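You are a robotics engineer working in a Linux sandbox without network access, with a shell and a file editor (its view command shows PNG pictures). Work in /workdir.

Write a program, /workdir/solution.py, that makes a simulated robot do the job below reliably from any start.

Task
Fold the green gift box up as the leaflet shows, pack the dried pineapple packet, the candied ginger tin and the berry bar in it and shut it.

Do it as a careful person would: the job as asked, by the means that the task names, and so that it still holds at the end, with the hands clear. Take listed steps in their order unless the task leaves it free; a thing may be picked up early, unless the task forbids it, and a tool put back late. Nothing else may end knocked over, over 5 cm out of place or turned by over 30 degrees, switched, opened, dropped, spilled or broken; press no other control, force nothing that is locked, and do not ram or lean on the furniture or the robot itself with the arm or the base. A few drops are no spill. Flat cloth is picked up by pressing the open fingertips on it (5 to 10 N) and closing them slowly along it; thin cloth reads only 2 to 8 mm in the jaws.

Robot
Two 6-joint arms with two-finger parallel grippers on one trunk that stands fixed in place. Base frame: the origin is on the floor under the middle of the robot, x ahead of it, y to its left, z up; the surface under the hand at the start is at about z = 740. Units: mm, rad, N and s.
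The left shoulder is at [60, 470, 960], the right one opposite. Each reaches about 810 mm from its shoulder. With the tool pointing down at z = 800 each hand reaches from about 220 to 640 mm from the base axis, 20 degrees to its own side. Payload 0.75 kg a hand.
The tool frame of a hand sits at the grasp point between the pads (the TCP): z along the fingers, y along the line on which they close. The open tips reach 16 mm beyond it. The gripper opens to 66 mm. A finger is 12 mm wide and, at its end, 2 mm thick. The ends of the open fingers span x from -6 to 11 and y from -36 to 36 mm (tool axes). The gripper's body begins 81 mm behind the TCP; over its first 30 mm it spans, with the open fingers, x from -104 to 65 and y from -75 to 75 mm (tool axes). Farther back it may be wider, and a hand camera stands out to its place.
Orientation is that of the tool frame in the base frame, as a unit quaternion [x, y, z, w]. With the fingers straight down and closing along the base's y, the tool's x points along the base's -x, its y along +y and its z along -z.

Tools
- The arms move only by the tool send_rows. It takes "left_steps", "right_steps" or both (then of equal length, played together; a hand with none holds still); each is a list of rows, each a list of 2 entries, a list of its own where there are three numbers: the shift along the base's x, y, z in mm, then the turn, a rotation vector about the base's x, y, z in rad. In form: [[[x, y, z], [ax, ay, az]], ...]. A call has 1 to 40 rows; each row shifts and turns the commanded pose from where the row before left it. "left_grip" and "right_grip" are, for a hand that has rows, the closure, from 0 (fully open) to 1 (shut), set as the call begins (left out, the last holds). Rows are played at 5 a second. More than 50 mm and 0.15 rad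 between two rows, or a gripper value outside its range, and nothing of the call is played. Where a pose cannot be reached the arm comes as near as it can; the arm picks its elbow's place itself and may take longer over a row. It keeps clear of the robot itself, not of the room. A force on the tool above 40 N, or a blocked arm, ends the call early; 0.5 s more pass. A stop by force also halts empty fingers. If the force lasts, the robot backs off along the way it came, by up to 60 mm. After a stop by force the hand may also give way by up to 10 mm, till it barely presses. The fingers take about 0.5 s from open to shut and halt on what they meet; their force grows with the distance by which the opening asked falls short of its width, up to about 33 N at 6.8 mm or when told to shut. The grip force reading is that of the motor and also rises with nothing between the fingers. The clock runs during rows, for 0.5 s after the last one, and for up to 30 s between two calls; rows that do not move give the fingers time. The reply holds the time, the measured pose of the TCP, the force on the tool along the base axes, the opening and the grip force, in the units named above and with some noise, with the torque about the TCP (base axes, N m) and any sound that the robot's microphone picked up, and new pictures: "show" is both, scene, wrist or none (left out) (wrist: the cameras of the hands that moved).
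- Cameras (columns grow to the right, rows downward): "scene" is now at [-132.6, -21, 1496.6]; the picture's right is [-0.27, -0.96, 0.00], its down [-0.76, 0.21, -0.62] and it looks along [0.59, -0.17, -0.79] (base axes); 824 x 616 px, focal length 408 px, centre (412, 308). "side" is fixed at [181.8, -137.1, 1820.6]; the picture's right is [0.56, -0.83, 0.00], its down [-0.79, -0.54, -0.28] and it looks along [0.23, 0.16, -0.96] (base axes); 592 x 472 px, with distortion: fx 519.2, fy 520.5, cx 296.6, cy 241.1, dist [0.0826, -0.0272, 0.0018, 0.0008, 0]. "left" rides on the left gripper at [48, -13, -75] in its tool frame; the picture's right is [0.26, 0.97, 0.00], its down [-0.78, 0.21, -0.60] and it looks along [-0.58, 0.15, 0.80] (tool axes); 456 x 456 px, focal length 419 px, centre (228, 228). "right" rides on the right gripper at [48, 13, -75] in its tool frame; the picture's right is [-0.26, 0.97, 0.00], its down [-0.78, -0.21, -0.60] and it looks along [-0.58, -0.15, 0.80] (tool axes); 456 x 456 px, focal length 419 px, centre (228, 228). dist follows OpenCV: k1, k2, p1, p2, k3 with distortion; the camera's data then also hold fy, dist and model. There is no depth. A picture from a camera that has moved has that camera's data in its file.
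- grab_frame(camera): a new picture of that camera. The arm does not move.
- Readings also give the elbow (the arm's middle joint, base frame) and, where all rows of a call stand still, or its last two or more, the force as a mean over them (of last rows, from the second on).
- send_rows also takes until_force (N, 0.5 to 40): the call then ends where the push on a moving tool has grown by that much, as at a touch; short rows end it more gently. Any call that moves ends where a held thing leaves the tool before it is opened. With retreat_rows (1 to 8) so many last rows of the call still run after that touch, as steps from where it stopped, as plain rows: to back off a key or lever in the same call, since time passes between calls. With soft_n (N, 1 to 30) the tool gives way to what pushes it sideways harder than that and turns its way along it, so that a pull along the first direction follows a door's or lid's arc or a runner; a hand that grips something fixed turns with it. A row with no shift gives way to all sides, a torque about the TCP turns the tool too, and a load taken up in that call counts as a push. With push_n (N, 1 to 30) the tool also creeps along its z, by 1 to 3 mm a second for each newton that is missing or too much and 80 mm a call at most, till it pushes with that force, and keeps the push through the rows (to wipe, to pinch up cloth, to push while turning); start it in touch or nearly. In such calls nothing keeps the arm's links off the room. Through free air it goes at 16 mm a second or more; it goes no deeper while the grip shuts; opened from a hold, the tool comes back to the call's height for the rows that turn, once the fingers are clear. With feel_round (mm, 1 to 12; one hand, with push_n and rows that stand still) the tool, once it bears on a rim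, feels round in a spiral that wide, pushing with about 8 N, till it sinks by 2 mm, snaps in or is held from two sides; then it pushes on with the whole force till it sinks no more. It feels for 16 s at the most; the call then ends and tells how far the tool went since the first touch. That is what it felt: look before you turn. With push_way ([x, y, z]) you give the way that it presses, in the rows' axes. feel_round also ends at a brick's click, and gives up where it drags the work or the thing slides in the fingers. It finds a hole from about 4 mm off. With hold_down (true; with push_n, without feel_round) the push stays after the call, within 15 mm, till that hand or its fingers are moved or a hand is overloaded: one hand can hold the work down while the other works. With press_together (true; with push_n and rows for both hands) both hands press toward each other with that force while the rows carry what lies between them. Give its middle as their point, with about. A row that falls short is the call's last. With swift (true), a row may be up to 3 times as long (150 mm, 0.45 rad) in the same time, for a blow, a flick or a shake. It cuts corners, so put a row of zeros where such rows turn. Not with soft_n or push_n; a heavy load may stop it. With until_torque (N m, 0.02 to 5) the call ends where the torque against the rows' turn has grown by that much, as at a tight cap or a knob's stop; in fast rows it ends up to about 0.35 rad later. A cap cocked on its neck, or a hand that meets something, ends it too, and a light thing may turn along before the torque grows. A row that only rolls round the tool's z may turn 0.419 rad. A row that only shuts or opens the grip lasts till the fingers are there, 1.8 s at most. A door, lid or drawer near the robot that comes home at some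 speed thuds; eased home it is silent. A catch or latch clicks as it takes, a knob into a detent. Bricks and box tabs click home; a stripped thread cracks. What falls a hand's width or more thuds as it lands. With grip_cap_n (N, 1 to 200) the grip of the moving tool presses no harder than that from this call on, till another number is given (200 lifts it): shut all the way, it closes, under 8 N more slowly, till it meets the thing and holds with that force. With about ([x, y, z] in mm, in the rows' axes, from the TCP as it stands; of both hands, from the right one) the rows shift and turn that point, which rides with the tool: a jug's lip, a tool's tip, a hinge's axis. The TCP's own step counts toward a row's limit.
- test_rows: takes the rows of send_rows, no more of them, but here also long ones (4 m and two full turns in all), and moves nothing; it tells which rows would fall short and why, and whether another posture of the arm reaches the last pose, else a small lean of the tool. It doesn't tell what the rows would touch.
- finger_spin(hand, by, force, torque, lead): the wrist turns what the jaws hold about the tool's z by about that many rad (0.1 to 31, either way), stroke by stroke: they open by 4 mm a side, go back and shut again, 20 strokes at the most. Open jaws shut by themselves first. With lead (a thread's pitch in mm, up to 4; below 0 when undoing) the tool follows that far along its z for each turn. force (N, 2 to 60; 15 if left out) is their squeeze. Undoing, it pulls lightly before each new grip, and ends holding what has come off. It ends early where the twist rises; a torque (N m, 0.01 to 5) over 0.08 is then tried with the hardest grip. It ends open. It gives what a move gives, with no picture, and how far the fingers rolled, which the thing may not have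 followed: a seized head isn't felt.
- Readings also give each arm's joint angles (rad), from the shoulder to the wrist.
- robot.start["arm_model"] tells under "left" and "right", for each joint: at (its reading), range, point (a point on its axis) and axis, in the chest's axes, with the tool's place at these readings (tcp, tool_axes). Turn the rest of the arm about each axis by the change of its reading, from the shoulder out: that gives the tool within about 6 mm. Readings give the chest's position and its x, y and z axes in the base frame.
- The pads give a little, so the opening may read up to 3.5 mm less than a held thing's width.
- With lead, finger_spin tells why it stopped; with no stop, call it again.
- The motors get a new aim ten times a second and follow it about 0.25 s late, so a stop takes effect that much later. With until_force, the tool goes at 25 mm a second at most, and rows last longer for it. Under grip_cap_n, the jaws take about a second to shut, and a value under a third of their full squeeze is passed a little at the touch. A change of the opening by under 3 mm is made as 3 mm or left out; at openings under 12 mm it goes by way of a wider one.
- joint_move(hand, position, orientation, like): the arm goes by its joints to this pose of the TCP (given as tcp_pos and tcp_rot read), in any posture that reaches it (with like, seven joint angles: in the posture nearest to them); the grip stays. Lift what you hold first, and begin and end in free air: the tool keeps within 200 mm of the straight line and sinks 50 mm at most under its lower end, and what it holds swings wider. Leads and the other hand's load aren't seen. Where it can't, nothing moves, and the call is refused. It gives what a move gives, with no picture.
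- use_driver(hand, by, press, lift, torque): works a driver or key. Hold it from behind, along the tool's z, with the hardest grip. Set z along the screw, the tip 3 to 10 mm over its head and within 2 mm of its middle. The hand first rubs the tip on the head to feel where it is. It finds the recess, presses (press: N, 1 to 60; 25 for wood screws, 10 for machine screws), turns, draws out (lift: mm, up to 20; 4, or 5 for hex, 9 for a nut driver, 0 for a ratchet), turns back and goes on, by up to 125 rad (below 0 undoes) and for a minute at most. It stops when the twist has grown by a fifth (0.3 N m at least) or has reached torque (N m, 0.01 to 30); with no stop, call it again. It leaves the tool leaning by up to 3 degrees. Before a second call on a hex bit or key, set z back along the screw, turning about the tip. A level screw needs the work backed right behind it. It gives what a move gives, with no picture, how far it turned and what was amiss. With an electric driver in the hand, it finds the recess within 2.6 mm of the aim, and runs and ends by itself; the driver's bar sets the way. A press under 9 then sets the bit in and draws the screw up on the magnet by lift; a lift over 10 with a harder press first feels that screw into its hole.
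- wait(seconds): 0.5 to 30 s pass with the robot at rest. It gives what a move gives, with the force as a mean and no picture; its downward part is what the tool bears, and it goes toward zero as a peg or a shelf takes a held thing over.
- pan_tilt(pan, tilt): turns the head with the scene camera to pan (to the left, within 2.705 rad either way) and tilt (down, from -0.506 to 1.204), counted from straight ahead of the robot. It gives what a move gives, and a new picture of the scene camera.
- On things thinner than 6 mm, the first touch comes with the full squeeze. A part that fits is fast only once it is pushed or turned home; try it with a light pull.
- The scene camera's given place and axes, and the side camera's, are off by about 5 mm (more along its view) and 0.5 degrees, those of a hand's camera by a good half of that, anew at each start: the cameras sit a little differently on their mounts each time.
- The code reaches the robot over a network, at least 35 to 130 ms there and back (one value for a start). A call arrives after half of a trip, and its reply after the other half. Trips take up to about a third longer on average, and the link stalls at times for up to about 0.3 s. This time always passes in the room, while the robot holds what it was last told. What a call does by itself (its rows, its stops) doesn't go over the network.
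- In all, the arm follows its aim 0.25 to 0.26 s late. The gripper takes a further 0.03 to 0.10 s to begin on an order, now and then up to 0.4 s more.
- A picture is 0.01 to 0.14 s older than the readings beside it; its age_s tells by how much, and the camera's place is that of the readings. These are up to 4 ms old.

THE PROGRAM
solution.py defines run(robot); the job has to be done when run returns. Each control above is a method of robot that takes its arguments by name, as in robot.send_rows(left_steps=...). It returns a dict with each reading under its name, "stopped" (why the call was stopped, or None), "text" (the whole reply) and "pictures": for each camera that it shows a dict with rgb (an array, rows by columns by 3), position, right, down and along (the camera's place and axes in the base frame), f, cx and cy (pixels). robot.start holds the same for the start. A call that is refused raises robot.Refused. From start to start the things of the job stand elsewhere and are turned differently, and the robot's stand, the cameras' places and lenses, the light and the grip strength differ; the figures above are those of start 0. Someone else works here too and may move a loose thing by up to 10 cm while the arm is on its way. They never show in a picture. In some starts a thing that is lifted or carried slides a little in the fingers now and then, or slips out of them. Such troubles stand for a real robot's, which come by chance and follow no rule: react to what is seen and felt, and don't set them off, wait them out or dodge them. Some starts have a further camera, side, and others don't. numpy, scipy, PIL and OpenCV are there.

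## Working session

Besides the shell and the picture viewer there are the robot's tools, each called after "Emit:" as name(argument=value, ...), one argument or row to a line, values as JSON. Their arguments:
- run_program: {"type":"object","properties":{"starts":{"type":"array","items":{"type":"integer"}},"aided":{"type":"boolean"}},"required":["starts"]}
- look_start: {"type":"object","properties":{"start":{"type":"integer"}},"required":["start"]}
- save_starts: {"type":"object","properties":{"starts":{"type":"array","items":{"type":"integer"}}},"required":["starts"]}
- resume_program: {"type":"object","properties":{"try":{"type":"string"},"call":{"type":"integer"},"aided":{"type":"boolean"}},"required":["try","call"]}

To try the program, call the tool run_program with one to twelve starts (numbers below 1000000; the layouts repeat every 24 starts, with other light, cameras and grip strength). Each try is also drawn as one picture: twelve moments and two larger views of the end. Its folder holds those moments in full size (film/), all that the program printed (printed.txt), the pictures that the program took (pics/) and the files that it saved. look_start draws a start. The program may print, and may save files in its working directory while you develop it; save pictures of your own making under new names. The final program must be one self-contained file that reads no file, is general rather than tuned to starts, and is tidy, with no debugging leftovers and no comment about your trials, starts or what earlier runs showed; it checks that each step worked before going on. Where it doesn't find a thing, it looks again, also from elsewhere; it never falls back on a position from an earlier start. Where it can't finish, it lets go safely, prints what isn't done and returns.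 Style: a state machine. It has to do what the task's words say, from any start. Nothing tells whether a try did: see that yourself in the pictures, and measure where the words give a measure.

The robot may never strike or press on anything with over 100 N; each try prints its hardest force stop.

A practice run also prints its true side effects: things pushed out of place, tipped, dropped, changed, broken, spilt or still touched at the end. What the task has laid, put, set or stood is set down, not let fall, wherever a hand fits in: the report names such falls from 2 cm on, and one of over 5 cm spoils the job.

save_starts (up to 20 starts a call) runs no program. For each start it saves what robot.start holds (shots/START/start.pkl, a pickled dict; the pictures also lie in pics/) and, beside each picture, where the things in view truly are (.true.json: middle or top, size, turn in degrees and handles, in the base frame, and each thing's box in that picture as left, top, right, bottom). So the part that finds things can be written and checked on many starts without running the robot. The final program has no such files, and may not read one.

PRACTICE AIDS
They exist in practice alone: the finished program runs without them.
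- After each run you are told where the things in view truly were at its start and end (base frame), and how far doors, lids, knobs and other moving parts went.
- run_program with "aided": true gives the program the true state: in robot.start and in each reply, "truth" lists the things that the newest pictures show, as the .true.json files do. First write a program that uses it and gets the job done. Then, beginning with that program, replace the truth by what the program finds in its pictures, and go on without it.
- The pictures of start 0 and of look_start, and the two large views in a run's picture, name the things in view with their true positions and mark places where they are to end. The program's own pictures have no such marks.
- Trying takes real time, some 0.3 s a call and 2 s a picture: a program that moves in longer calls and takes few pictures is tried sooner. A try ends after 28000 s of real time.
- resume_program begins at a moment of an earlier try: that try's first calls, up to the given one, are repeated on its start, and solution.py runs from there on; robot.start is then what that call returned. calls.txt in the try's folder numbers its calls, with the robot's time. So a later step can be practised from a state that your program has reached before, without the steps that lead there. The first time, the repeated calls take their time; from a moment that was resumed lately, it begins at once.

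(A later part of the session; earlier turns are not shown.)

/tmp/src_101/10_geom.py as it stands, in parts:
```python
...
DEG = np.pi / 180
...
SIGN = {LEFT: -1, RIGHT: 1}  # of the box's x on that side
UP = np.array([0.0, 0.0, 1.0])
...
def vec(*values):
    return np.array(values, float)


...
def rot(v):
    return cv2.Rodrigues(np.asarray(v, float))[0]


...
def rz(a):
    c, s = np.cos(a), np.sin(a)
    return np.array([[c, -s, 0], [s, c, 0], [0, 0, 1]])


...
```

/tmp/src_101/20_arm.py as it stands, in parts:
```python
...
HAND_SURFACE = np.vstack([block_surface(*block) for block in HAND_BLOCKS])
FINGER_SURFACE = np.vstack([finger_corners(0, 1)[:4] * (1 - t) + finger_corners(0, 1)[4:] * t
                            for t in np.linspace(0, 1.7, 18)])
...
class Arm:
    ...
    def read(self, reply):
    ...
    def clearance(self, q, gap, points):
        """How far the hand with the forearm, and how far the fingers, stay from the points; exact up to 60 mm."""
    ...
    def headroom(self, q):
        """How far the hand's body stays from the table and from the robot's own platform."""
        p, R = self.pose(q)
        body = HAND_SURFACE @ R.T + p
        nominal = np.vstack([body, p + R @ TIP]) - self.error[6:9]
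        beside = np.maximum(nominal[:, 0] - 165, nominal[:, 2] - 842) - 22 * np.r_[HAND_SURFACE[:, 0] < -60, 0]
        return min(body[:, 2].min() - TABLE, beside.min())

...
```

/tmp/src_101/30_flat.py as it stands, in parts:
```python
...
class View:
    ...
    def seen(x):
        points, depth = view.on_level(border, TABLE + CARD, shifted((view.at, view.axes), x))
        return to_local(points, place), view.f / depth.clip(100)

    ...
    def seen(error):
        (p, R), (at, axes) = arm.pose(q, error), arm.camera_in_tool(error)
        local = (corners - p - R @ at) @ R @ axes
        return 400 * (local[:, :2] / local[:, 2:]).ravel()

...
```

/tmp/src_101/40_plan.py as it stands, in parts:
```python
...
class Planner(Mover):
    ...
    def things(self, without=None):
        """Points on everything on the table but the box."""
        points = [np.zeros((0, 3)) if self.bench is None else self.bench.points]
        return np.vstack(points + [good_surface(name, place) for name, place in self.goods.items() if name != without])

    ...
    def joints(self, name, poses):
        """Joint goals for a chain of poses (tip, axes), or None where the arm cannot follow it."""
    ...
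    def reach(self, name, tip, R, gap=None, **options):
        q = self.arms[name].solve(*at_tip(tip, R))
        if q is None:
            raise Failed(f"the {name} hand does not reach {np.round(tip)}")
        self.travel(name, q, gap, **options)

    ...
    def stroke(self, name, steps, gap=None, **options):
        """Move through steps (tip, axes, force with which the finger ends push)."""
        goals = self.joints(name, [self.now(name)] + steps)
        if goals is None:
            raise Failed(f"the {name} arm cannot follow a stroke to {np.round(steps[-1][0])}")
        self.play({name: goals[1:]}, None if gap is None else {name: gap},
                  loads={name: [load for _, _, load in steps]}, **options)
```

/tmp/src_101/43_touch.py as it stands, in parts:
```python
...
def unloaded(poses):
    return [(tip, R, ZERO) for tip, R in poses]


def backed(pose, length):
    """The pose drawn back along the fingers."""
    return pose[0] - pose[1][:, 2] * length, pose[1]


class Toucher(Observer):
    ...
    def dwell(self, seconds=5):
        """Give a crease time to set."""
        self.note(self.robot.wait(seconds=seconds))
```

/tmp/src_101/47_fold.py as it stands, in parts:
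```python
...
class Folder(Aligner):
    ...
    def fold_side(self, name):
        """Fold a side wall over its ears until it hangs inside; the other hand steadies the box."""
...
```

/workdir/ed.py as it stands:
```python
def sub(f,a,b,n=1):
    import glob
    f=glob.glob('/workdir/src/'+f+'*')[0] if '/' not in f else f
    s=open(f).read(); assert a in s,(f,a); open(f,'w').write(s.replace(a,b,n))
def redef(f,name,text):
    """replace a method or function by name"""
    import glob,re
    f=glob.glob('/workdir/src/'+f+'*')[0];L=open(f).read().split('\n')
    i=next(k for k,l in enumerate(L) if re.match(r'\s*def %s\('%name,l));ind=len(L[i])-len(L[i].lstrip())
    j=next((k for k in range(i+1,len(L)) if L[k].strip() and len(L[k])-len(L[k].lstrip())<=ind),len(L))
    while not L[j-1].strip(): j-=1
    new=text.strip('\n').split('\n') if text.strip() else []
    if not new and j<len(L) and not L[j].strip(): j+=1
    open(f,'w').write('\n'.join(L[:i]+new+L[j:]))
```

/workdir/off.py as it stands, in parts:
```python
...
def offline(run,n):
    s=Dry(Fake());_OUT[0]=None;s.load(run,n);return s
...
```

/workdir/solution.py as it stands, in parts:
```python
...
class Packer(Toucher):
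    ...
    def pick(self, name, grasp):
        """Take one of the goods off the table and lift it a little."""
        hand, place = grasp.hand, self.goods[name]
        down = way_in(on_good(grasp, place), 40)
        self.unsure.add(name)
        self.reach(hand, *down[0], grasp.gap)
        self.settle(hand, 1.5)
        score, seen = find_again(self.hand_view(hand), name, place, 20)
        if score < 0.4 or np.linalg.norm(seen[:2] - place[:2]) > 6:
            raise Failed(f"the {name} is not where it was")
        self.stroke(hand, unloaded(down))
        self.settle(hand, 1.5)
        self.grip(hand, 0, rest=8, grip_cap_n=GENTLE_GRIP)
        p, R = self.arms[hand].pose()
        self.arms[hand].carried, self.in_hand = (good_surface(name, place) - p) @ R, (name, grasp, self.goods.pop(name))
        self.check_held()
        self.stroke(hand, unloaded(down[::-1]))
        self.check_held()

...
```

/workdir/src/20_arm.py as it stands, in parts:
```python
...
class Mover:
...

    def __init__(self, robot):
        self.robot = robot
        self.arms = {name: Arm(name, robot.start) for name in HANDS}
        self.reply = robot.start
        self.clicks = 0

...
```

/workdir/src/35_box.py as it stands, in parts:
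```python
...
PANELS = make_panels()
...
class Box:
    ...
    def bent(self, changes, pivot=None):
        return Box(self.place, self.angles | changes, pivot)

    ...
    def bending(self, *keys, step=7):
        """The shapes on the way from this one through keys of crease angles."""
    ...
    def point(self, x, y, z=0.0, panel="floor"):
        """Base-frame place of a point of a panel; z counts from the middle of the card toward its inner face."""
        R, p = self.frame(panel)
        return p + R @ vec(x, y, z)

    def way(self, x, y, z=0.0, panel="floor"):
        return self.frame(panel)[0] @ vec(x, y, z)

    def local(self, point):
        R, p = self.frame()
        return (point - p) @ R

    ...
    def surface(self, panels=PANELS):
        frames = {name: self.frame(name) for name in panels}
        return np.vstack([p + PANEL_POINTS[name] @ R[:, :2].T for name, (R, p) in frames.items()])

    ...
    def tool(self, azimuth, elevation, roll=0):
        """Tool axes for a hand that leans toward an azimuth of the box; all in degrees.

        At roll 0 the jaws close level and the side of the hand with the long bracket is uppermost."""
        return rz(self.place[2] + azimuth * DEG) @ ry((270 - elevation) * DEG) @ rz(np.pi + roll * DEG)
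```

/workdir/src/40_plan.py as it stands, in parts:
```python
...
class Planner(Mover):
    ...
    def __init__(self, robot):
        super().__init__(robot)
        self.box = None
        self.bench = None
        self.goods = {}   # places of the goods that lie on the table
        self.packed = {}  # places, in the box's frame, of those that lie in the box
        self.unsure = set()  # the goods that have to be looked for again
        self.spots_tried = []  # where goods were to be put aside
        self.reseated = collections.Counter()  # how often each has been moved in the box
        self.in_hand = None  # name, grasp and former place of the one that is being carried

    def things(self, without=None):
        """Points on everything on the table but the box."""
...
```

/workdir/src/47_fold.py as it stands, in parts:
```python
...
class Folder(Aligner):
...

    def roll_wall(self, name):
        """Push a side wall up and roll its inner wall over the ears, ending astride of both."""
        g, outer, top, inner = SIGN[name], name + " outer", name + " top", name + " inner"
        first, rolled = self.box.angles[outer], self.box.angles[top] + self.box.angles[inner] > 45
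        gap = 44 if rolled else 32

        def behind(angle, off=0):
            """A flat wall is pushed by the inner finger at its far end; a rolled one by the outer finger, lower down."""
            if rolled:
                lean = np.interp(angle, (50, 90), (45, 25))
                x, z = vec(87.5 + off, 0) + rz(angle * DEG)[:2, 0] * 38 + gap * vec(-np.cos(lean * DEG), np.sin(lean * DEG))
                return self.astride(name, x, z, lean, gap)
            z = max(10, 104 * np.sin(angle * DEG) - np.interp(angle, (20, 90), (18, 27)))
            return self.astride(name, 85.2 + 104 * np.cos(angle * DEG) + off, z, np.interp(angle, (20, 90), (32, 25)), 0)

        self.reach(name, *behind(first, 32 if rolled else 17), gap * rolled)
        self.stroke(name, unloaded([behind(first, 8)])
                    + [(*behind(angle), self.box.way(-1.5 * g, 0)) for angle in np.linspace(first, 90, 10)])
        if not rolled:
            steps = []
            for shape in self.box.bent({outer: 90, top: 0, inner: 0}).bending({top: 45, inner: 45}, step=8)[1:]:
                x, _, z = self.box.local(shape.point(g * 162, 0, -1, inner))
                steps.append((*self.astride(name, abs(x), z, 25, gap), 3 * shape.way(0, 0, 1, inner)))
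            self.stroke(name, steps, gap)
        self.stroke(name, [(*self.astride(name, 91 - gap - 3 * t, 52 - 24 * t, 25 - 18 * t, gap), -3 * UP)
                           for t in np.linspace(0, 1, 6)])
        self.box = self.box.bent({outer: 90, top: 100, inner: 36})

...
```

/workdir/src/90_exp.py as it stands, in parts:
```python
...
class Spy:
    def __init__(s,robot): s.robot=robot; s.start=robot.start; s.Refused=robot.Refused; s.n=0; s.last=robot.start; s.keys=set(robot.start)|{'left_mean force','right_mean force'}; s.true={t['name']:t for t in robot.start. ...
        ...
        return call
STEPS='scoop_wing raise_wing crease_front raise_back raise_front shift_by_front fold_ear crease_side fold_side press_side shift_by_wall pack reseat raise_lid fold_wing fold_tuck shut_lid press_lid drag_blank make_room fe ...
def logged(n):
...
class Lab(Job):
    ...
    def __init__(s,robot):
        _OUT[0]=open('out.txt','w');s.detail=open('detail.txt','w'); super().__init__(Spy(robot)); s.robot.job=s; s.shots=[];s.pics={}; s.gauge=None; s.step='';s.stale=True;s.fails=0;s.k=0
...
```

```bash
cd /workdir && cat > t9.py <<'E'
exec(open('/workdir/off.py').read())
def astride(self,name,x,z,lean,gap,y=0.0,k=0.6):
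    g=SIGN[name]
    R = rot(self.box.way(1, 0) * (np.interp(lean, (7, 25), (20, 4))-k*y) * DEG) @ self.box.tool(90 - 90 * g, 90 - lean, 90 * g)
    return self.box.point(g * x, y, z) + R[:, 1] * np.sign(R[:, 1] @ self.box.way(g, 0)) * gap / 2, R
for run,n in (('102_start5038',409),('102_start3071',411),('102_start3018',411),('102_start5032',425)):
    s=offline(run,n);name=LEFT;arm=s.arms[name];th=s.things();first=s.box.angles['left outer']
    fl=[t['centre'] for k,t in s.robot.true.items() if 'float' in k]
    print(run,'box',s.box.place,'first',first,'float',fl, 'local',[s.box.local(np.array(f,float)+(*s.gauge[:2],0)) for f in fl])
    card=s.box.surface([p for p in PANELS if not p.startswith('left') or 'ear' in p or 'wing' in p])
    for y in (0,-15,15,-30,30):
      for k in (0,0.6):
        for l0 in (32,24):
            def behind(angle,off=0):
                z = max(10, 104 * np.sin(angle * DEG) - np.interp(angle, (20, 90), (18, 27)))
                return astride(s,name, 85.2 + 104 * np.cos(angle * DEG) + off, z, np.interp(angle, (20, 90), (l0, 25)), 0,y*np.interp(angle,(55,90),(1,0)),k)
            poses=[behind(first,17),behind(first,8)]+[behind(a) for a in np.linspace(first,90,10)]
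            G=s.joints(name,poses)
            if G is None: print(y,k,l0,'none');continue
            print(y,k,l0,'things',np.round([min(arm.clearance(q,0,th)) for q in G[:8]]),'card',np.round(min(arm.clearance(q,0,card)[0] for q in G)),'head',round(min(arm.headroom(q) for q in G)),'q2,q4',round(min(q[2] for q in G),2),round(min(q[4] for q in G),2))
E
python3 t9.py
```

```text
102_start5038 box [378.57 -17.47  -1.6 ] first 25.7515201498335 float [[375.0, 265.0, 781.0]] local [array([-288.51,   -8.34,   40.25])]
0 0 32 things [-3. -1.  0.  0.  4. 18. 32. 45.] card 103.0 head 69 q2,q4 1.69 0.47
0 0 24 things [-0.  0.  0.  5. 16. 28. 40. 52.] card 103.0 head 83 q2,q4 1.69 0.44
0 0.6 32 things [-3. -1.  0.  0.  4. 18. 32. 45.] card 103.0 head 69 q2,q4 1.69 0.47
0 0.6 24 things [-0.  0.  0.  5. 16. 28. 40. 52.] card 103.0 head 83 q2,q4 1.69 0.44
-15 0 32 things [-3. -1.  0.  0.  5. 19. 32. 46.] card 103.0 head 69 q2,q4 1.69 0.45
-15 0 24 things [-3.  0.  0.  6. 17. 29. 41. 52.] card 103.0 head 83 q2,q4 1.69 0.41
-15 0.6 32 things [-3.  0.  0.  0.  6. 20. 33. 46.] card 103.0 head 65 q2,q4 1.69 0.28
-15 0.6 24 things [-2.  0.  0.  8. 19. 30. 41. 52.] card 103.0 head 78 q2,q4 1.69 0.2
15 0 32 things [ 0.  0.  0.  0.  4. 17. 31. 45.] card 103.0 head 69 q2,q4 1.69 0.5
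15 0 24 things [ 0.  0.  0.  4. 15. 27. 39. 51.] card 103.0 head 83 q2,q4 1.69 0.47
15 0.6 32 things [ 0.  0.  0.  0.  6. 20. 33. 46.] card 97.0 head 68 q2,q4 1.69 0.6
15 0.6 24 things [ 1.  0.  0.  7. 18. 30. 42. 53.] card 93.0 head 82 q2,q4 1.69 0.6
-30 0 32 things [ 0.  0.  0.  0.  6. 19. 33. 46.] card 103.0 head 69 q2,q4 1.69 0.42
-30 0 24 things [ 2.  0.  0.  7. 18. 30. 42. 53.] card 103.0 head 83 q2,q4 1.69 0.38
-30 0.6 32 none
-30 0.6 24 none
30 0 32 things [ 2.  3.  3.  4.  6. 18. 31. 45.] card 103.0 head 69 q2,q4 1.69 0.52
30 0 24 things [ 3.  2.  2.  5. 16. 27. 39. 51.] card 100.0 head 83 q2,q4 1.69 0.5
30 0.6 32 things [10. 12. 13. 20. 21. 29. 41. 49.] card 86.0 head 61 q2,q4 1.58 0.6
30 0.6 24 things [11. 15. 19. 23. 28. 38. 48. 56.] card 78.0 head 75 q2,q4 1.53 0.6
102_start3071 box [384.25 -39.61  -1.55] first 24.45358447934659 float [[375.0, 265.0, 781.0]] local [array([-302.73,    4.68,   40.25])]
0 0 32 things [-2.  0.  0.  4. 17. 30. 44. 58.] card 99.0 head 67 q2,q4 1.7 0.36
0 0 24 things [ 0.  0.  6. 16. 27. 39. 52. 61.] card 99.0 head 81 q2,q4 1.7 0.33
0 0.6 32 things [-2.  0.  0.  4. 17. 30. 44. 58.] card 99.0 head 67 q2,q4 1.7 0.36
0 0.6 24 things [ 0.  0.  6. 16. 27. 39. 52. 61.] card 99.0 head 81 q2,q4 1.7 0.33
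-15 0 32 things [ 0.  0.  0.  4. 17. 31. 45. 58.] card 99.0 head 67 q2,q4 1.7 0.33
-15 0 24 things [ 0.  0.  7. 17. 28. 40. 52. 61.] card 99.0 head 81 q2,q4 1.7 0.3
-15 0.6 32 none
-15 0.6 24 none
15 0 32 things [-3.  0.  0.  3. 16. 30. 43. 58.] card 99.0 head 67 q2,q4 1.7 0.38
15 0 24 things [ 0.  0.  6. 16. 27. 39. 51. 61.] card 99.0 head 81 q2,q4 1.7 0.36
15 0.6 32 things [-3.  0.  0.  4. 17. 30. 44. 58.] card 95.0 head 65 q2,q4 1.7 0.53
15 0.6 24 things [ 0.  0.  6. 16. 27. 39. 51. 61.] card 90.0 head 80 q2,q4 1.7 0.53
-30 0 32 things [ 0.  0.  0.  5. 18. 31. 45. 59.] card 99.0 head 67 q2,q4 1.7 0.31
-30 0 24 things [ 0.  0.  7. 17. 28. 41. 53. 61.] card 99.0 head 81 q2,q4 1.7 0.28
-30 0.6 32 none
-30 0.6 24 none
30 0 32 things [ 0.  0.  0.  3. 16. 29. 43. 57.] card 99.0 head 67 q2,q4 1.7 0.41
30 0 24 things [ 0.  0.  5. 15. 26. 38. 50. 61.] card 96.0 head 81 q2,q4 1.7 0.39
30 0.6 32 things [ 1.  1.  3.  9. 20. 32. 43. 55.] card 83.0 head 58 q2,q4 1.64 0.53
30 0.6 24 things [ 2.  6. 11. 19. 30. 42. 52. 61.] card 75.0 head 73 q2,q4 1.59 0.53
102_start3018 box [384.82 -32.11  -1.59] first 25.217489872610535 float [[375.0, 315.0, 781.0]] local [array([-335.36,  -15.98,   40.25])]
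0 0 32 things [ 2. 10. 17. 29. 42. 56. 61. 61.] card 106.0 head 68 q2,q4 1.69 0.45
0 0 24 things [17. 25. 33. 43. 53. 61. 61. 61.] card 106.0 head 82 q2,q4 1.69 0.42
0 0.6 32 things [ 2. 10. 17. 29. 42. 56. 61. 61.] card 106.0 head 68 q2,q4 1.69 0.45
0 0.6 24 things [17. 25. 33. 43. 53. 61. 61. 61.] card 106.0 head 82 q2,q4 1.69 0.42
-15 0 32 things [ 3. 10. 17. 30. 43. 56. 61. 61.] card 106.0 head 68 q2,q4 1.69 0.42
-15 0 24 things [18. 26. 33. 43. 54. 61. 61. 61.] card 106.0 head 82 q2,q4 1.69 0.39
-15 0.6 32 things [ 4. 11. 18. 31. 43. 57. 61. 61.] card 106.0 head 64 q2,q4 1.69 0.26
-15 0.6 24 none
15 0 32 things [ 2.  9. 17. 28. 42. 51. 54. 60.] card 106.0 head 68 q2,q4 1.69 0.47
15 0 24 things [17. 25. 32. 42. 50. 52. 55. 61.] card 106.0 head 82 q2,q4 1.69 0.45
15 0.6 32 things [ 9. 14. 20. 31. 40. 51. 54. 60.] card 100.0 head 67 q2,q4 1.69 0.59
15 0.6 24 things [20. 28. 33. 41. 51. 53. 56. 61.] card 95.0 head 82 q2,q4 1.69 0.59
-30 0 32 things [ 3. 11. 18. 30. 43. 57. 61. 61.] card 106.0 head 68 q2,q4 1.69 0.4
-30 0 24 things [18. 26. 34. 44. 54. 61. 61. 61.] card 106.0 head 82 q2,q4 1.69 0.36
-30 0.6 32 none
-30 0.6 24 none
30 0 32 things [10. 16. 21. 31. 36. 39. 47. 59.] card 106.0 head 68 q2,q4 1.69 0.5
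30 0 24 things [20. 27. 34. 35. 38. 40. 47. 59.] card 101.0 head 82 q2,q4 1.69 0.48
30 0.6 32 things [ 9.  5.  5. 14. 26. 37. 44. 51.] card 89.0 head 60 q2,q4 1.57 0.59
30 0.6 24 things [18. 17. 17. 27. 37. 42. 45. 52.] card 80.0 head 74 q2,q4 1.53 0.59
102_start5032 box [368.68 -51.07  -1.53] first 25.40258398164919 float [[325.0, 265.0, 781.0]] local [array([-317.91,  -30.65,   40.25])]
0 0 32 things [ 0.  0.  3. 15. 28. 42. 52. 60.] card 102.0 head 69 q2,q4 1.65 0.42
0 0 24 things [ 3. 11. 18. 28. 39. 49. 53. 60.] card 102.0 head 83 q2,q4 1.65 0.41
0 0.6 32 things [ 0.  0.  3. 15. 28. 42. 52. 60.] card 102.0 head 69 q2,q4 1.65 0.42
0 0.6 24 things [ 3. 11. 18. 28. 39. 49. 53. 60.] card 102.0 head 83 q2,q4 1.65 0.41
-15 0 32 things [ 0.  0.  4. 16. 29. 40. 46. 56.] card 102.0 head 69 q2,q4 1.65 0.4
-15 0 24 things [ 3. 11. 19. 29. 34. 41. 47. 56.] card 102.0 head 83 q2,q4 1.65 0.38
-15 0.6 32 things [ 0.  0.  3. 15. 28. 38. 44. 52.] card 102.0 head 64 q2,q4 1.65 0.23
-15 0.6 24 none
15 0 32 things [12. 12. 12. 20. 31. 43. 57. 61.] card 102.0 head 69 q2,q4 1.65 0.45
15 0 24 things [11. 15. 21. 30. 40. 52. 61. 61.] card 102.0 head 83 q2,q4 1.65 0.43
15 0.6 32 things [12. 17. 14. 21. 32. 42. 52. 61.] card 96.0 head 67 q2,q4 1.65 0.6
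15 0.6 24 things [20. 23. 24. 34. 44. 52. 60. 61.] card 92.0 head 82 q2,q4 1.65 0.6
-30 0 32 things [ 0.  0.  4. 16. 26. 35. 44. 55.] card 102.0 head 69 q2,q4 1.65 0.38
-30 0 24 things [ 4. 12. 15. 20. 26. 35. 44. 56.] card 102.0 head 83 q2,q4 1.65 0.35
-30 0.6 32 none
-30 0.6 24 none
30 0 32 things [13. 19. 16. 27. 38. 47. 57. 61.] card 102.0 head 69 q2,q4 1.65 0.48
30 0 24 things [19. 26. 30. 38. 47. 57. 61. 61.] card 99.0 head 83 q2,q4 1.65 0.46
30 0.6 32 things [ 5.  8.  5. 14. 25. 35. 44. 56.] card 85.0 head 60 q2,q4 1.6 0.6
30 0.6 24 things [13. 18. 17. 27. 36. 45. 53. 61.] card 77.0 head 75 q2,q4 1.55 0.6
```

```bash
cd /workdir && grep -h "before pick" runs/102_*/out.txt | cut -c1-130 | sort -k6 -n | awk '{print}' | head -70; grep -n -B3 -A3 "not where" runs/102_start5038/out.txt | cut -c1-170; for r in runs/102_*; do echo $r $(grep -A8 "STEP fold_side" $r/out.txt | grep -E "STEP fold_side|NEAR" | tr -s ' ' | tr '\n' ' '); done
```

```text
  before pick berry bar left 0.53 [-1.2  0.   0. ] [ 0.  0. 11.] [-0.21  0.   -0.98]
  before pick pineapple packet left 0.56 [4.4  2.   0.03] [ 0.  0. 16.] [-0.41  0.   -0.91]
  before pick pineapple packet left 0.56 [8.8  2.8  0.05] [ 0.  0. 16.] [-0.41  0.   -0.91]
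  before pick pineapple packet left 0.56 [9.2 3.6 0.1] [ 0.  0. 16.] [-0.41  0.   -0.91]
  before pick berry bar left 0.57 [0.8 0.8 0. ] [  0. -16.   9.] [-0.26  0.2  -0.94]
  before pick berry bar left 0.59 [0.8 2.  0. ] [0. 0. 9.] [ 0.    0.21 -0.98]
  before pick pineapple packet left 0.62 [0. 0. 0.] [ 0.  0. 16.] [-0.21  0.   -0.98]
  before pick berry bar left 0.65 [ 1.2   0.4  -0.05] [ 0.  0. 11.] [ 0.  0. -1.]
  before pick berry bar left 0.66 [0.8  1.6  0.03] [  0.  -16.   11.7] [ 0.26  0.36 -0.9 ]
  before pick berry bar left 0.67 [0. 0. 0.] [  0. -16.   9.] [ 0.26  0.   -0.97]
  before pick berry bar left 0.67 [0. 0. 0.] [ 0.  0. 11.] [ 0.  0. -1.]
  before pick berry bar left 0.69 [-2.8   0.   -0.03] [ 0.  0. 11.] [ 0.  0. -1.]
  before pick berry bar left 0.7 [-0.8  -0.8   0.05] [ 0.  0. 11.] [ 0.  0. -1.]
  before pick berry bar left 0.7 [-0.8 -2.   0. ] [ 0.  0. 11.] [ 0.  0. -1.]
  before pick berry bar left 0.7 [0. 0. 0.] [ 0.  0. 11.] [ 0.  0. -1.]
  before pick berry bar left 0.71 [-0.8  0.   0. ] [ 0.  0. 11.] [ 0.  0. -1.]
  before pick berry bar left 0.71 [0. 0. 0.] [ 0.  0. 11.] [ 0.  0. -1.]
  before pick berry bar left 0.71 [0.8 0.8 0. ] [ 0.  0. 11.] [ 0.  0. -1.]
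  before pick pineapple packet left 0.71 [-0.8  0.8  0. ] [ 0.  0. 16.] [ 0.  0. -1.]
  before pick pineapple packet left 0.71 [-1.6  1.2  0. ] [ 0.  0. 16.] [ 0.  0. -1.]
  before pick berry bar left 0.72 [0.   0.8  0.03] [ 0.  0. 11.] [ 0.  0. -1.]
  before pick pineapple packet left 0.72 [ 1.2  -0.4   0.03] [ 0.  0. 16.] [ 0.  0. -1.]
  before pick pineapple packet left 0.72 [0.  0.4 0. ] [ 0.  0. 16.] [ 0.  0. -1.]
  before pick pineapple packet left 0.72 [0.8  0.   0.03] [ 0.  0. 16.] [-0.41  0.   -0.91]
  before pick pineapple packet left 0.73 [ 0.    1.2  -0.03] [ 0.  0. 16.] [ 0.  0. -1.]
  before pick pineapple packet left 0.73 [-0.8  0.8  0. ] [ 0.  0. 16.] [ 0.  0. -1.]
  before pick pineapple packet left 0.73 [1.2 2.  0. ] [ 0.  0. 16.] [-0.21  0.   -0.98]
  before pick berry bar left 0.74 [0. 0. 0.] [ 0.  0. 11.] [ 0.  0. -1.]
  before pick berry bar left 0.75 [-0.8  0.   0. ] [ 0.  0. 11.] [ 0.  0. -1.]
  before pick berry bar left 0.75 [0. 0. 0.] [ 0.  0. 11.] [ 0.  0. -1.]
  before pick ginger tin left 0.75 [-1.2  0.   0. ] [ 0.  0. 15.] [ 0.  0. -1.]
  before pick pineapple packet left 0.75 [-1.2   0.   -0.03] [ 0.  0. 16.] [ 0.  0. -1.]
  before pick pineapple packet left 0.75 [0. 2. 0.] [ 0.  0. 16.] [ 0.  0. -1.]
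  before pick pineapple packet left 0.75 [0.8 0.  0. ] [ 0.  0. 16.] [ 0.  0. -1.]
  before pick ginger tin left 0.76 [ 0.  -0.8  0. ] [ 0.  0. 15.] [ 0.  0. -1.]
  before pick ginger tin left 0.76 [ 0.  -0.8  0. ] [ 0.  0. 15.] [ 0.21  0.   -0.98]
  before pick ginger tin left 0.76 [ 0.  -1.2  0. ] [ 0.  0. 15.] [ 0.  0. -1.]
  before pick ginger tin left 0.76 [0. 0. 0.] [ 0.  0. 15.] [ 0.21  0.   -0.98]
  before pick pineapple packet left 0.76 [-0.8   0.   -0.03] [ 0.  0. 16.] [ 0.  0. -1.]
  before pick pineapple packet left 0.76 [-0.8 -0.8  0. ] [ 0.  0. 16.] [ 0.  0. -1.]
  before pick pineapple packet left 0.76 [0.  0.8 0. ] [ 0.  0. 16.] [ 0.  0. -1.]
  before pick ginger tin left 0.77 [-1.2  0.   0. ] [ 0.  0. 15.] [ 0.  0. -1.]
  before pick ginger tin left 0.78 [0.  0.8 0. ] [ 0.  0. 15.] [ 0.  0. -1.]
  before pick ginger tin left 0.79 [ 0.  -0.8  0. ] [ 0.  0. 15.] [ 0.  0. -1.]
  before pick ginger tin left 0.79 [ 1.2 -1.2  0. ] [ 0.  0. 15.] [ 0.41  0.   -0.91]
  before pick ginger tin left 0.79 [0.8 0.  0. ] [ 0.  0. 15.] [ 0.  0. -1.]
  before pick ginger tin left 0.79 [0.8 0.  0. ] [ 0.  0. 15.] [ 0.  0. -1.]
  before pick ginger tin left 0.8 [-0.8  0.   0. ] [ 0.  0. 15.] [ 0.  0. -1.]
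  before pick ginger tin left 0.8 [-0.8  0.   0. ] [ 0.  0. 15.] [ 0.  0. -1.]
  before pick ginger tin left 0.8 [-0.8  0.   0. ] [ 0.  0. 15.] [ 0.41  0.   -0.91]
  before pick pineapple packet left 0.8 [-1.2   2.   -0.03] [ 0.  0. 16.] [ 0.21  0.   -0.98]
  before pick berry bar left 0.81 [1.2 0.  0. ] [ 0.  0. 11.] [ 0.41  0.   -0.91]
  before pick ginger tin left 0.81 [-0.8  0.8  0. ] [ 0.  0. 15.] [ 0.  0. -1.]
  before pick ginger tin left 0.81 [-1.2  1.2  0. ] [ 0.  0. 15.] [ 0.  0. -1.]
  before pick pineapple packet right 0.82 [-2.8   1.2  -0.03] [ 0.  0. 14.] [ 0.5   0.   -0.87]
  before pick pineapple packet left 0.83 [-1.2   0.8   0.03] [ 0.  0. 16.] [ 0.21  0.   -0.98]
  before pick pineapple packet left 0.84 [ 0.   -0.8   0.03] [ 0.  0. 16.] [ 0.41  0.   -0.91]
116-STEP pack pineapple packet call 463
117-  good pineapple packet [356.9 309.1] 270 true [353.73 309.16 753.    91.     0.  ]
118-  before pick pineapple packet left 0.56 [8.8  2.8  0.05] [ 0.  0. 16.] [-0.41  0.   -0.91]
119:FAILED the pineapple packet is not where it was ['pack', 'put_in', 'pick']
120-STEP free_hands call 466
121-  agreement [0.98 1.   0.96]
122-LOOK [390.  13.] -150 F=92 B=89 Lid=-79 lFE=90 lBE=90 lO=87 lT=90 lI=90 rFE=90 rBE=90 rW=55 rO=89 rT=90 rI=90 
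--
124-STEP pack pineapple packet call 476
125-  good pineapple packet [356.9 309.1] 270 true [353.73 309.16 753.    91.     0.  ]
126-  before pick pineapple packet left 0.56 [9.2 3.6 0.1] [ 0.  0. 16.] [-0.41  0.   -0.91]
127:FAILED the pineapple packet is not where it was ['pack', 'put_in', 'pick']
128-STEP free_hands call 479
129-  agreement [0.99 1.   0.96]
130-LOOK [390.  13.] -150 F=92 B=89 Lid=-79 lFE=90 lBE=90 lO=87 lT=90 lI=90 rFE=90 rBE=90 rW=55 rO=89 rT=90 rI=90 
runs/102_start3018 STEP fold_side right call 359 STEP fold_side left call 411 NEAR 418 left {'things': 2}
runs/102_start3036 STEP fold_side right call 316 STEP fold_side left call 366
runs/102_start3037 STEP fold_side right call 345 STEP fold_side left call 402
runs/102_start3071 STEP fold_side right call 359 STEP fold_side left call 411 NEAR 419 left {'things': 0} NEAR 420 left {'things': 0}
runs/102_start5030 STEP fold_side right call 362 STEP fold_side left call 417
runs/102_start5031 STEP fold_side right call 367 STEP fold_side left call 421
runs/102_start5032 STEP fold_side right call 370 STEP fold_side left call 425 NEAR 431 left {'things': 0} NEAR 432 left {'things': 0}
runs/102_start5033 STEP fold_side right call 340 STEP fold_side left call 395
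runs/102_start5035 STEP fold_side right call 318 STEP fold_side left call 376
runs/102_start5036 STEP fold_side right call 312 STEP fold_side left call 365
runs/102_start5037 STEP fold_side right call 348 STEP fold_side left call 401
runs/102_start5038 STEP fold_side right call 357 STEP fold_side left call 409 NEAR 418 left {'things': 0} NEAR 419 left {'things': 0}
```

```bash
cd /workdir && sed -n 130,150p runs/102_start5038/out.txt | cut -c1-190; ls runs/102_start5038/pics | sed -n 1,400p | awk -F_ '$1>=463 && $1<=500' | tr '\n' ' '; cat src/48_pack.py
```

```text
LOOK [390.  13.] -150 F=92 B=89 Lid=-79 lFE=90 lBE=90 lO=87 lT=90 lI=90 rFE=90 rBE=90 rW=55 rO=89 rT=90 rI=90 
  good pineapple packet [356.9 309.1] 270 true [353.73 309.16 753.    91.     0.  ]
STEP pack pineapple packet call 489
  good pineapple packet [356.1 309.1] 270 true [353.73 309.16 753.    91.     0.  ]
  before pick pineapple packet left 0.56 [4.4  2.   0.03] [ 0.  0. 16.] [-0.41  0.   -0.91]
  in hand pineapple packet 0.73 [ 1.33  2.25 -0.6 ] 35.4
  agreement [0.99 1.   0.95]
LOOK [390.  13.] -150 F=92 B=89 Lid=-79 lFE=90 lBE=90 lO=87 lT=90 lI=90 rFE=90 rBE=90 rW=55 rO=89 rT=90 rI=90 
  packed pineapple packet 0.82 [3.53 1.13] 0
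STEP pack ginger tin call 517
  good ginger tin [521.6 114.2] 0 true [520.73 116.16 753.   -97.     0.  ]
  before pick ginger tin left 0.78 [0.  0.8 0. ] [ 0.  0. 15.] [ 0.  0. -1.]
  in hand ginger tin 0.65 [ 0.43  1.64 -0.01] 43.5
  agreement [0.99 1.   0.95]
LOOK [390.  13.] -150 F=92 B=89 Lid=-79 lFE=90 lBE=90 lO=88 lT=90 lI=90 rFE=90 rBE=90 rW=55 rO=89 rT=90 rI=90  pin:[  4.   0. 755.  31.   0.]
  packed pineapple packet 0.81 [3.53 1.13] 2
  packed ginger tin 0.75 [47.26  1.76] 150
STEP pack berry bar call 542
  good berry bar [615.3 124.5] 2 true [ 614.73  126.16  750.   -179.      0.  ]
STEP fetch berry bar call 543
fetch berry bar [615.3  124.5    0.03] [364.   136.     1.05]
479_scene.json 479_scene.png 480_left.json 480_left.png 481_right.json 481_right.png 483_scene.json 483_scene.png 495_scene.json 495_scene.png 496_left.json 496_left.png 497_right.json 497_right.png 498_left.json 498_left.png 500_left.json 500_left.png 

# ---------------------------------------------------------------- packing

PLAY = 6  # by which the jaws open in the box


def in_order(names):
    """Goods in the order in which they are packed."""
    return sorted(names, key=lambda name: GOODS.index(KIND[name]))


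class Filler(Folder):
    """Puts the goods into the open tray."""

    def slot(self, name):
        """Where one of the goods is to lie in the box: the packet near the middle, the others to either side of it.

        That leaves room for the fingers and for the lid's flaps."""
        packet = TIPPED[PACKET] if TIPPED[PACKET] in self.packed else PACKET
        across = to_table(SHAPE[packet], self.packed.get(packet, vec(4, 2, 0)))[:, 0]
        x = {PACKET: 4, TIN: np.clip(across.max() + 26, 44, 52), BAR: np.clip(across.min() - 28, -45, -38)}
        return vec(x[KIND[name]], 2)

    def way_into_box(self, grasp, place):
        tip, R = on_good(grasp, self.in_box(place), TABLE + CARD)
        return [(tip + UP * height, R) for height in (68, 54, 40, 28, 18, 10, 5, 0)]

    def find_slot(self, name, grasps):
        """The first of the grasps with which one of the goods can be set down in its slot, and its place there."""
        arm, points = self.arms[LEFT], np.vstack([self.box.raised(), self.things(name)])
        for grasp, closing in itertools.product(grasps, (90, 270) if name == TIN else (0, 180)):
            place = np.r_[self.slot(name), closing * DEG - np.arctan2(grasp.axes[1, 1], grasp.axes[0, 1])]
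            goals = self.joints(LEFT, self.way_into_box(grasp, place))
            if goals is not None and abs(goals[0][5]) < 2.8:
                body, fingers = arm.clearance(goals[-1], SIZE[name][0] + PLAY, points)
                if min(body, arm.headroom(goals[-1])) > 6 and fingers > -4:
                    return grasp, place
        return None

    def pack(self, name):
        name = self.see_good(name)
        found = self.find_slot(name, self.free_grasps(name, self.goods[name]))
        if found is None:
            self.fetch(name)
        else:
            self.put_in(name, *found)

    def put_in(self, name, grasp, place):
        self.pick(name, grasp)
        self.reach(LEFT, *self.way_into_box(grasp, place)[0])
        self.check_held()
        self.confirm_box()
        down = self.way_into_box(self.grasp_seen(name, grasp), place)
        self.stroke(LEFT, unloaded(down[:1]))
        self.settle(LEFT)
        self.stroke(LEFT, unloaded(down[1:4]))
        self.settle(LEFT)
        self.stroke(LEFT, unloaded(down[4:]) + [(*down[-1], -1.5 * UP)])
        self.let_go(self.in_box(place), self.arms[LEFT].gap + PLAY)
        self.slide(LEFT, down[-1][0] + 60 * UP, step=12)

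    def reseat(self, name):
        """Take one of the goods up again in the box and set it down in its slot, if the jaws get at it."""
        place = self.in_box(self.packed[name])
        found = self.find_slot(name, self.free_grasps(name, place, -1))
        self.reseated[name] += 1
        if found is not None:
            self.goods[name] = place
            del self.packed[name]
            self.put_in(name, *found)

    def find_packed(self, view, name):
        """Score and place of one of the goods in the box. The packet's green end is hard to tell from the card, so the
        turn that it was left with is preferred."""
        anywhere = find_good(view, name, self.box.place, 75, TABLE + CARD)[1]
        left_at = self.in_box(self.packed[name]) if name in self.packed else self.goods.get(name, anywhere)
        near, other = (find_again(view, name, place, 25, TABLE + CARD) for place in (left_at, anywhere))
        return near if near[0] > other[0] - 0.08 else other

    def see_packed(self):
        """Look into the box from above and note which of the goods lie in it, and where."""
        names = set(self.packed) | {name for name in self.unsure
                                    if np.linalg.norm((self.goods.get(name, self.box.place) - self.box.place)[:2]) < 140}
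        if not names & self.unsure:
            return
        self.park(RIGHT)
        view = self.view_from_above(LEFT, self.box.place)
        self.park(LEFT)
        found = {name: self.find_packed(view, name) for name in names}
        self.unsure, self.packed = self.unsure | names, {}
        for name, (score, place) in sorted(found.items(), key=lambda item: -item[1][0]):
            local = np.r_[to_local(place[:2], self.box.place), place[2] - self.box.place[2]]
            trace("  packed", name, score, local[:2], round(local[2] / DEG))
            free = all(outside(SHAPE[other], to_local(local[:2], own)) > 0 for other, own in self.packed.items())
            if score > GOOD_SCORE and free and (abs(local[:2]) < (75, 45)).all():
                self.packed[name] = local
                self.goods.pop(name, None)
                self.unsure.remove(name)

    def misplaced(self):
        """One of the packed goods that lies where the lid's flaps have to go, on another, or in the slot of another."""
        for name in in_order(name for name in self.packed if self.reseated[name] < 2)[::-1]:
            rim = to_table(along_polygon(SHAPE[name], 6)[0], self.packed[name])
            room = [75.5 - abs(rim[:, 0]).max(), rim[:, 1].min() + 47]
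            for other in {*self.packed, *self.goods} - {name}:
                needed = -4 if other in self.packed else 8 if KIND[other] == BAR else 2
                place = self.packed.get(other, np.r_[self.slot(other), 0])
                room.append(outside(SHAPE[other], to_local(rim, place)).min() - needed)
            if min(room) < 0:
                return name
        return None
```

```bash
cd /workdir && python3 - <<'E'
exec(open('/workdir/ed.py').read())
sub('44','''        if score < 0.4 or np.linalg.norm(seen[:2] - place[:2]) > 6:''','''        if score < 0.4 or np.linalg.norm(seen[:2] - place[:2]) > 6 + 3 * min(self.failures, 2):''')
sub('40','''        self.in_hand = None  # name, grasp and former place of the one that is being carried
''','''        self.in_hand = None  # name, grasp and former place of the one that is being carried
        self.failures = 0  # of steps, one after the other
''')
sub('50','''    def __init__(self, robot):
        super().__init__(robot)
        self.failures = 0  # of steps, one after the other

''','')
redef('47','roll_wall','''
    def outer_finger_at(self, name, x, z, lean, gap):
        """The same with the outer finger's end at (x, z)."""
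        return self.astride(name, x - gap * np.cos(lean * DEG), z + gap * np.sin(lean * DEG), lean, gap)

    def behind_wall(self, name, angle, off=0):
        """Pose of the shut fingers behind the far end of a flat side wall."""
        z = max(10, 104 * np.sin(angle * DEG) - np.interp(angle, (20, 90), (18, 27)))
        return self.astride(name, 85.2 + 104 * np.cos(angle * DEG) + off, z, np.interp(angle, (20, 90), (32, 25)), 0)

    def cramped(self, name):
        """Whether something tall stands where the hand has to be to get behind a low side wall."""
        goals = self.joints(name, [self.behind_wall(name, self.box.angles[name + " outer"], off) for off in (17, 0)])
        return goals is None or min(self.arms[name].clearance(q, 0, self.things())[0] for q in goals) < 12

    def lift_wall(self, name):
        """Bend a low side wall up with the outer of the open fingers, which keeps the hand high and near the box."""
        def pose(angle, off=0):
            x, z = vec(83 + off, -20) + 104 * rz(angle * DEG)[:2, 0]
            return self.outer_finger_at(name, x, max(z, 10), 14, 60)

        first = self.box.angles[name + " outer"]
        self.reach(name, *pose(first, 16), 60)
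        self.stroke(name, unloaded([pose(first, 6)]) + [(*pose(angle), self.box.way(-1.5 * SIGN[name], 0))
                                                        for angle in np.linspace(first, 86, 9)])
        self.dwell()
        self.stroke(name, unloaded([pose(angle, 3) for angle in (76, 66, 56)] + [pose(46, 14), backed(pose(46, 14), 45)]))
        self.box = self.box.bent({name + " outer": 44})

    def roll_wall(self, name):
        """Push a side wall up and roll its inner wall over the ears, ending astride of both."""
        g, outer, top, inner = SIGN[name], name + " outer", name + " top", name + " inner"
        rolled = self.box.angles[top] + self.box.angles[inner] > 45
        if not rolled and self.box.angles[outer] < 40 and self.cramped(name):
            self.lift_wall(name)
        first, gap = self.box.angles[outer], 44 if rolled else 32

        def behind(angle, off=0):
            """A wall that is partly rolled already is pushed by the outer finger, lower down."""
            if not rolled:
                return self.behind_wall(name, angle, off)
            x, z = vec(87.5 + off, 0) + 38 * rz(angle * DEG)[:2, 0]
            return self.outer_finger_at(name, x, z, np.interp(angle, (50, 90), (45, 25)), gap)

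        self.reach(name, *behind(first, 32 if rolled else 17), gap * rolled)
        self.stroke(name, unloaded([behind(first, 8)])
                    + [(*behind(angle), self.box.way(-1.5 * g, 0)) for angle in np.linspace(first, 90, 10)])
        if not rolled:
            steps = []
            for shape in self.box.bent({outer: 90, top: 0, inner: 0}).bending({top: 45, inner: 45}, step=8)[1:]:
                x, _, z = self.box.local(shape.point(g * 162, 0, -1, inner))
                steps.append((*self.astride(name, abs(x), z, 25, gap), 3 * shape.way(0, 0, 1, inner)))
            self.stroke(name, steps, gap)
        self.stroke(name, [(*self.astride(name, 91 - gap - 3 * t, 52 - 24 * t, 25 - 18 * t, gap), -3 * UP)
                           for t in np.linspace(0, 1, 6)])
        self.box = self.box.bent({outer: 90, top: 100, inner: 36})
''')
sub('90',"fold_side press_side","fold_side lift_wall press_side")
E
cat lib.py; cat > t9.py <<'E'
exec(open('/workdir/off.py').read())
for run,n in (('102_start5038',409),('102_start3071',411),('102_start3018',411),('102_start5032',425),('102_start5030',417)):
    s=offline(run,n);name=LEFT;arm=s.arms[name];th=s.things();first=s.box.angles['left outer']
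    print(run,'cramped',s.cramped(LEFT))
    def pose(angle, off=0):
        x, z = vec(83 + off, -20) + 104 * rz(angle * DEG)[:2, 0]
        return s.outer_finger_at(name, x, max(z, 10), 14, 60)
    G=s.joints(name,[pose(first,16)]+[pose(a) for a in np.linspace(first,86,9)]+[pose(46,14),backed(pose(46,14),45)])
    print(np.round([min(arm.clearance(q,60,th)) for q in G]),np.round([q[4] for q in G],2))
    G=s.joints(name,[s.behind_wall(name,44,o) for o in (17,8,0)]);print(np.round([min(arm.clearance(q,0,th)) for q in G]))
    s.fold_side(LEFT)
E
python3 t9.py
```

```text
import glob,pickle,sys
exec(''.join(open(f).read() for f in sorted(glob.glob('/workdir/src/[0-5]*.py'))))
def arms_of(d):
    st=pickle.load(open('/workdir/shots/12/start.pkl','rb'));A={h:Arm(h,st) for h in HANDS}
    for h in HANDS: A[h].__dict__.update(d['arms'][h])
    return A
def views_of(d):
    A=arms_of(d);return [View(x['pic'],A[x['cam']].camera(x['pic']) if x['cam'] in HANDS else None) for x in d['shots']]
def tile(ims,cols,out='v/a.png',sc=1):
    ims=[cv2.resize(np.uint8(i),None,fx=sc,fy=sc,interpolation=cv2.INTER_AREA if sc<1 else cv2.INTER_CUBIC) for i in ims]
    H=max(i.shape[0] for i in ims);W=max(i.shape[1] for i in ims);ims=[cv2.copyMakeBorder(i,0,H-i.shape[0],0,W-i.shape[1],0) for i in ims]
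    while len(ims)%cols: ims.append(np.zeros_like(ims[0]))
    cv2.imwrite('/workdir/'+out,np.vstack([np.hstack(ims[i:i+cols]) for i in range(0,len(ims),cols)])[...,::-1])
102_start5038 cramped True
[ 0. 13. 25. 38. 52. 61. 61. 61. 61. 61. 36. 55.] [0.37 0.4  0.44 0.48 0.52 0.56 0.59 0.63 0.66 0.69 0.48 0.58]
[ 9.  9. 12.]
STEP fold_side left call 409
  take right 5.6
STEP lift_wall left call 413
102_start3071 cramped True
[ 9. 21. 34. 47. 61. 61. 61. 61. 61. 61. 47. 61.] [0.33 0.35 0.4  0.44 0.48 0.53 0.57 0.6  0.64 0.67 0.45 0.54]
[12. 19. 26.]
STEP fold_side left call 411
  take right 5.6
STEP lift_wall left call 415
102_start3018 cramped True
[34. 46. 59. 61. 61. 61. 61. 61. 61. 61. 61. 61.] [0.35 0.38 0.42 0.46 0.5  0.54 0.58 0.61 0.65 0.68 0.47 0.56]
[35. 43. 50.]
STEP fold_side left call 411
  take right 5.6
STEP lift_wall left call 415
102_start5032 cramped True
[20. 31. 44. 53. 57. 60. 61. 61. 61. 61. 55. 61.] [0.41 0.44 0.48 0.52 0.57 0.61 0.65 0.69 0.72 0.76 0.53 0.62]
[21. 29. 36.]
STEP fold_side left call 425
  take right 5.6
STEP lift_wall left call 429
102_start5030 cramped False
[16. 24. 35. 44. 55. 61. 61. 61. 61. 61. 47. 61.] [0.44 0.47 0.51 0.55 0.59 0.63 0.67 0.71 0.75 0.78 0.57 0.66]
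[40. 44. 47.]
STEP fold_side left call 417
  take right 5.6
```

```bash
cd /workdir && cat > t9.py <<'E'
exec(open('/workdir/off.py').read())
for run,n in (('102_start5038',409),('102_start3071',411),('102_start5030',417)):
    s=offline(run,n);name=LEFT;arm=s.arms[name];th=s.things();first=s.box.angles['left outer']
    L=s.box.local(th);near=L[(L[:,0]>-345)&(L[:,0]<-200)&(abs(L[:,1])<70)&(L[:,2]>80)]
    print(run,'tall x',near[:,0].min().round(),near[:,0].max().round(),'y',near[:,1].min().round(),near[:,1].max().round(),'z',near[:,2].max())
    for lean in (14,10,7,4):
        def pose(angle, off=0):
            x, z = vec(83 + off, -20) + 104 * rz(angle * DEG)[:2, 0]
            return s.outer_finger_at(name, x, max(z, 10), lean, 60)
        G=s.joints(name,[pose(first,16),pose(first,6),pose(first,0)])
        print(lean,np.round([arm.clearance(q,60,th) for q in G]).tolist())
        S=s.box.local(arm.surface(G[0],60));B=S[:len(HAND_SURFACE)];F=S[len(HAND_SURFACE):len(HAND_SURFACE)+2*len(FINGER_SURFACE)]
        print('   body lowest',B[B[:,2].argmin()].round(),'finger outermost',F[F[:,0].argmin()].round())
print([ (k,t) for k,t in s.robot.true.items() if 'float' in k])
E
python3 t9.py
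```

```text
102_start5038 tall x -294.0 -281.0 y -18.0 0.0 z 89.25
14 [[28.0, 0.0], [36.0, 8.0], [41.0, 13.0]]
   body lowest [-215.  -79.  100.] finger outermost [-259.  -40.  100.]
10 [[36.0, 2.0], [44.0, 10.0], [49.0, 15.0]]
   body lowest [-209.  -84.   96.] finger outermost [-253.   12.  119.]
7 [[41.0, 3.0], [50.0, 11.0], [55.0, 17.0]]
   body lowest [-204.  -88.   92.] finger outermost [-248.  -51.  101.]
4 [[47.0, 4.0], [55.0, 13.0], [60.0, 18.0]]
   body lowest [-199.  -89.   92.] finger outermost [-244.  -53.  104.]
102_start3071 tall x -310.0 -297.0 y 2.0 20.0 z 89.25
14 [[41.0, 9.0], [51.0, 16.0], [56.0, 21.0]]
   body lowest [-216.  -79.   97.] finger outermost [-260.   19.  112.]
10 [[49.0, 9.0], [58.0, 18.0], [70.0, 23.0]]
   body lowest [-210.  -84.   94.] finger outermost [-254.   12.  117.]
7 [[56.0, 10.0], [74.0, 19.0], [74.0, 24.0]]
   body lowest [-205.  -88.   90.] finger outermost [-249.  -51.   99.]
4 [[61.0, 11.0], [77.0, 19.0], [77.0, 25.0]]
   body lowest [-200.  -89.   90.] finger outermost [-245.  -53.  102.]Traceback (most recent call last):
  File "/workdir/t9.py", line 5, in <module>
    print(run,'tall x',near[:,0].min().round(),near[:,0].max().round(),'y',near[:,1].min().round(),near[:,1].max().round(),'z',near[:,2].max())
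                       ~~~~~~~~~~~~~^^
    return umr_minimum(a, axis, None, out, keepdims, initial, where)
ValueError: zero-size array to reduction operation minimum which has no identity
```

```bash
cd /workdir && cat > t9.py <<'E'
exec(open('/workdir/off.py').read())
for run,n in (('102_start5038',409),('102_start3071',411),('102_start5030',417)):
    s=offline(run,n);name=LEFT;arm=s.arms[name];th=s.things();first=s.box.angles['left outer']
    def pose(angle, off=0,lean=14):
        x, z = vec(83 + off, -20) + 104 * rz(angle * DEG)[:2, 0]
        return s.outer_finger_at(name, x, max(z, 10), lean, 60)
    q=s.joints(name,[pose(first,16)])[0]
    c=np.array([arm.clearance(q,60,p[None])[1] for p in th]);k=np.argsort(c)[:5]
    print(run,c[k],s.box.local(th[k]).round().tolist())
    print([(k,s.box.local(np.array(t['centre'])+(*s.gauge[:2],0)).round().tolist(),t.get('size')) for k,t in s.robot.true.items() if 'centre' in t and s.box.local(np.array(t['centre'],float))[0]<-150])
E
python3 t9.py
```

```text
102_start5038 [0.13 4.91 5.2  5.84 6.  ] [[-209.0, -10.0, 41.0], [-209.0, -10.0, 33.0], [-215.0, -16.0, 41.0], [-215.0, -4.0, 41.0], [-203.0, -4.0, 25.0]]
[('dried pineapple packet', [-326.0, -33.0, 12.0], [36.0, 74.0, 26.0]), ('filler cap', [-219.0, -1.0, 8.0], [36.0, 36.0, 18.0]), ('chard marker', [-251.0, 83.0, 34.0], [24.0, 3.0, 46.0]), ('level float', [-289.0, -8.0, 40.0], [25.0, 25.0, 82.0]), ('kale marker', [-252.0, 133.0, 34.0], [24.0, 3.0, 46.0]), ('lamp post', [-282.0, 248.0, 94.0], [14.0, 14.0, 170.0]), ('basil marker', [-253.0, 183.0, 34.0], [24.0, 3.0, 46.0]), ('parts holder', [-253.0, 168.0, 17.0], [100.0, 200.0, 36.0]), ('green gift box left inner wall', [-160.0, -1.0, 33.0], None), ('garden deck', [-524.0, 6.0, 10.0], [293.0, 103.0, 22.0]), ('grow lamp',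 [-527.0, 111.0, 13.0], [364.0, 42.0, 29.0])]
102_start3071 [ 8.54  8.62 10.1  10.18 11.01] [[-220.0, 6.0, 41.0], [-208.0, 6.0, 25.0], [-219.0, 18.0, 41.0], [-207.0, 18.0, 25.0], [-208.0, 6.0, 21.0]]
[('dried pineapple packet', [-282.0, -43.0, 12.0], [36.0, 74.0, 26.0]), ('berry bar', [-148.0, 120.0, 9.0], [30.0, 76.0, 20.0]), ('level float', [-303.0, 5.0, 40.0], [25.0, 25.0, 82.0]), ('filler cap', [-228.0, 8.0, 8.0], [36.0, 36.0, 18.0]), ('chard marker', [-261.0, 94.0, 34.0], [24.0, 3.0, 46.0]), ('kale marker', [-260.0, 144.0, 34.0], [24.0, 3.0, 46.0]), ('basil marker', [-259.0, 194.0, 34.0], [24.0, 3.0, 46.0]), ('lamp post', [-230.0, 259.0, 94.0], [14.0, 14.0, 170.0]), ('parts holder', [-259.0, 179.0, 17.0], [100.0, 200.0, 36.0]), ('green gift box left inner wall', [-159.0, -0.0, 31.0], None), ('garden deck', [-537.0, 30.0, 10.0], [293.0, 103.0, 22.0]), ('grow lamp', [-535.0, 135.0, 13.0], [364.0, 42.0, 29.0])]
102_start5030 [16.32 17.42 18.6  20.68 20.89] [[-223.0, -19.0, 25.0], [-221.0, -24.0, 25.0], [-225.0, -14.0, 25.0], [-230.0, -26.0, 25.0], [-227.0, -9.0, 25.0]]
[('dried pineapple packet', [-238.0, -28.0, 12.0], [36.0, 74.0, 26.0]), ('candied ginger tin', [-192.0, 192.0, 12.0], [44.0, 44.0, 26.0]), ('berry bar', [-200.0, 117.0, 9.0], [30.0, 76.0, 20.0]), ('lamp post', [-379.0, 159.0, 94.0], [14.0, 14.0, 170.0]), ('chard marker', [-354.0, -7.0, 34.0], [24.0, 3.0, 46.0]), ('kale marker', [-353.0, 43.0, 34.0], [24.0, 3.0, 46.0]), ('basil marker', [-353.0, 93.0, 34.0], [24.0, 3.0, 46.0]), ('filler cap', [-321.0, -93.0, 8.0], [36.0, 36.0, 18.0]), ('parts holder', [-353.0, 78.0, 17.0], [100.0, 200.0, 36.0]), ('level float', [-396.0, -97.0, 40.0], [25.0, 25.0, 82.0]), ('green gift box left inner wall', [-160.0, 2.0, 30.0], None)]
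```

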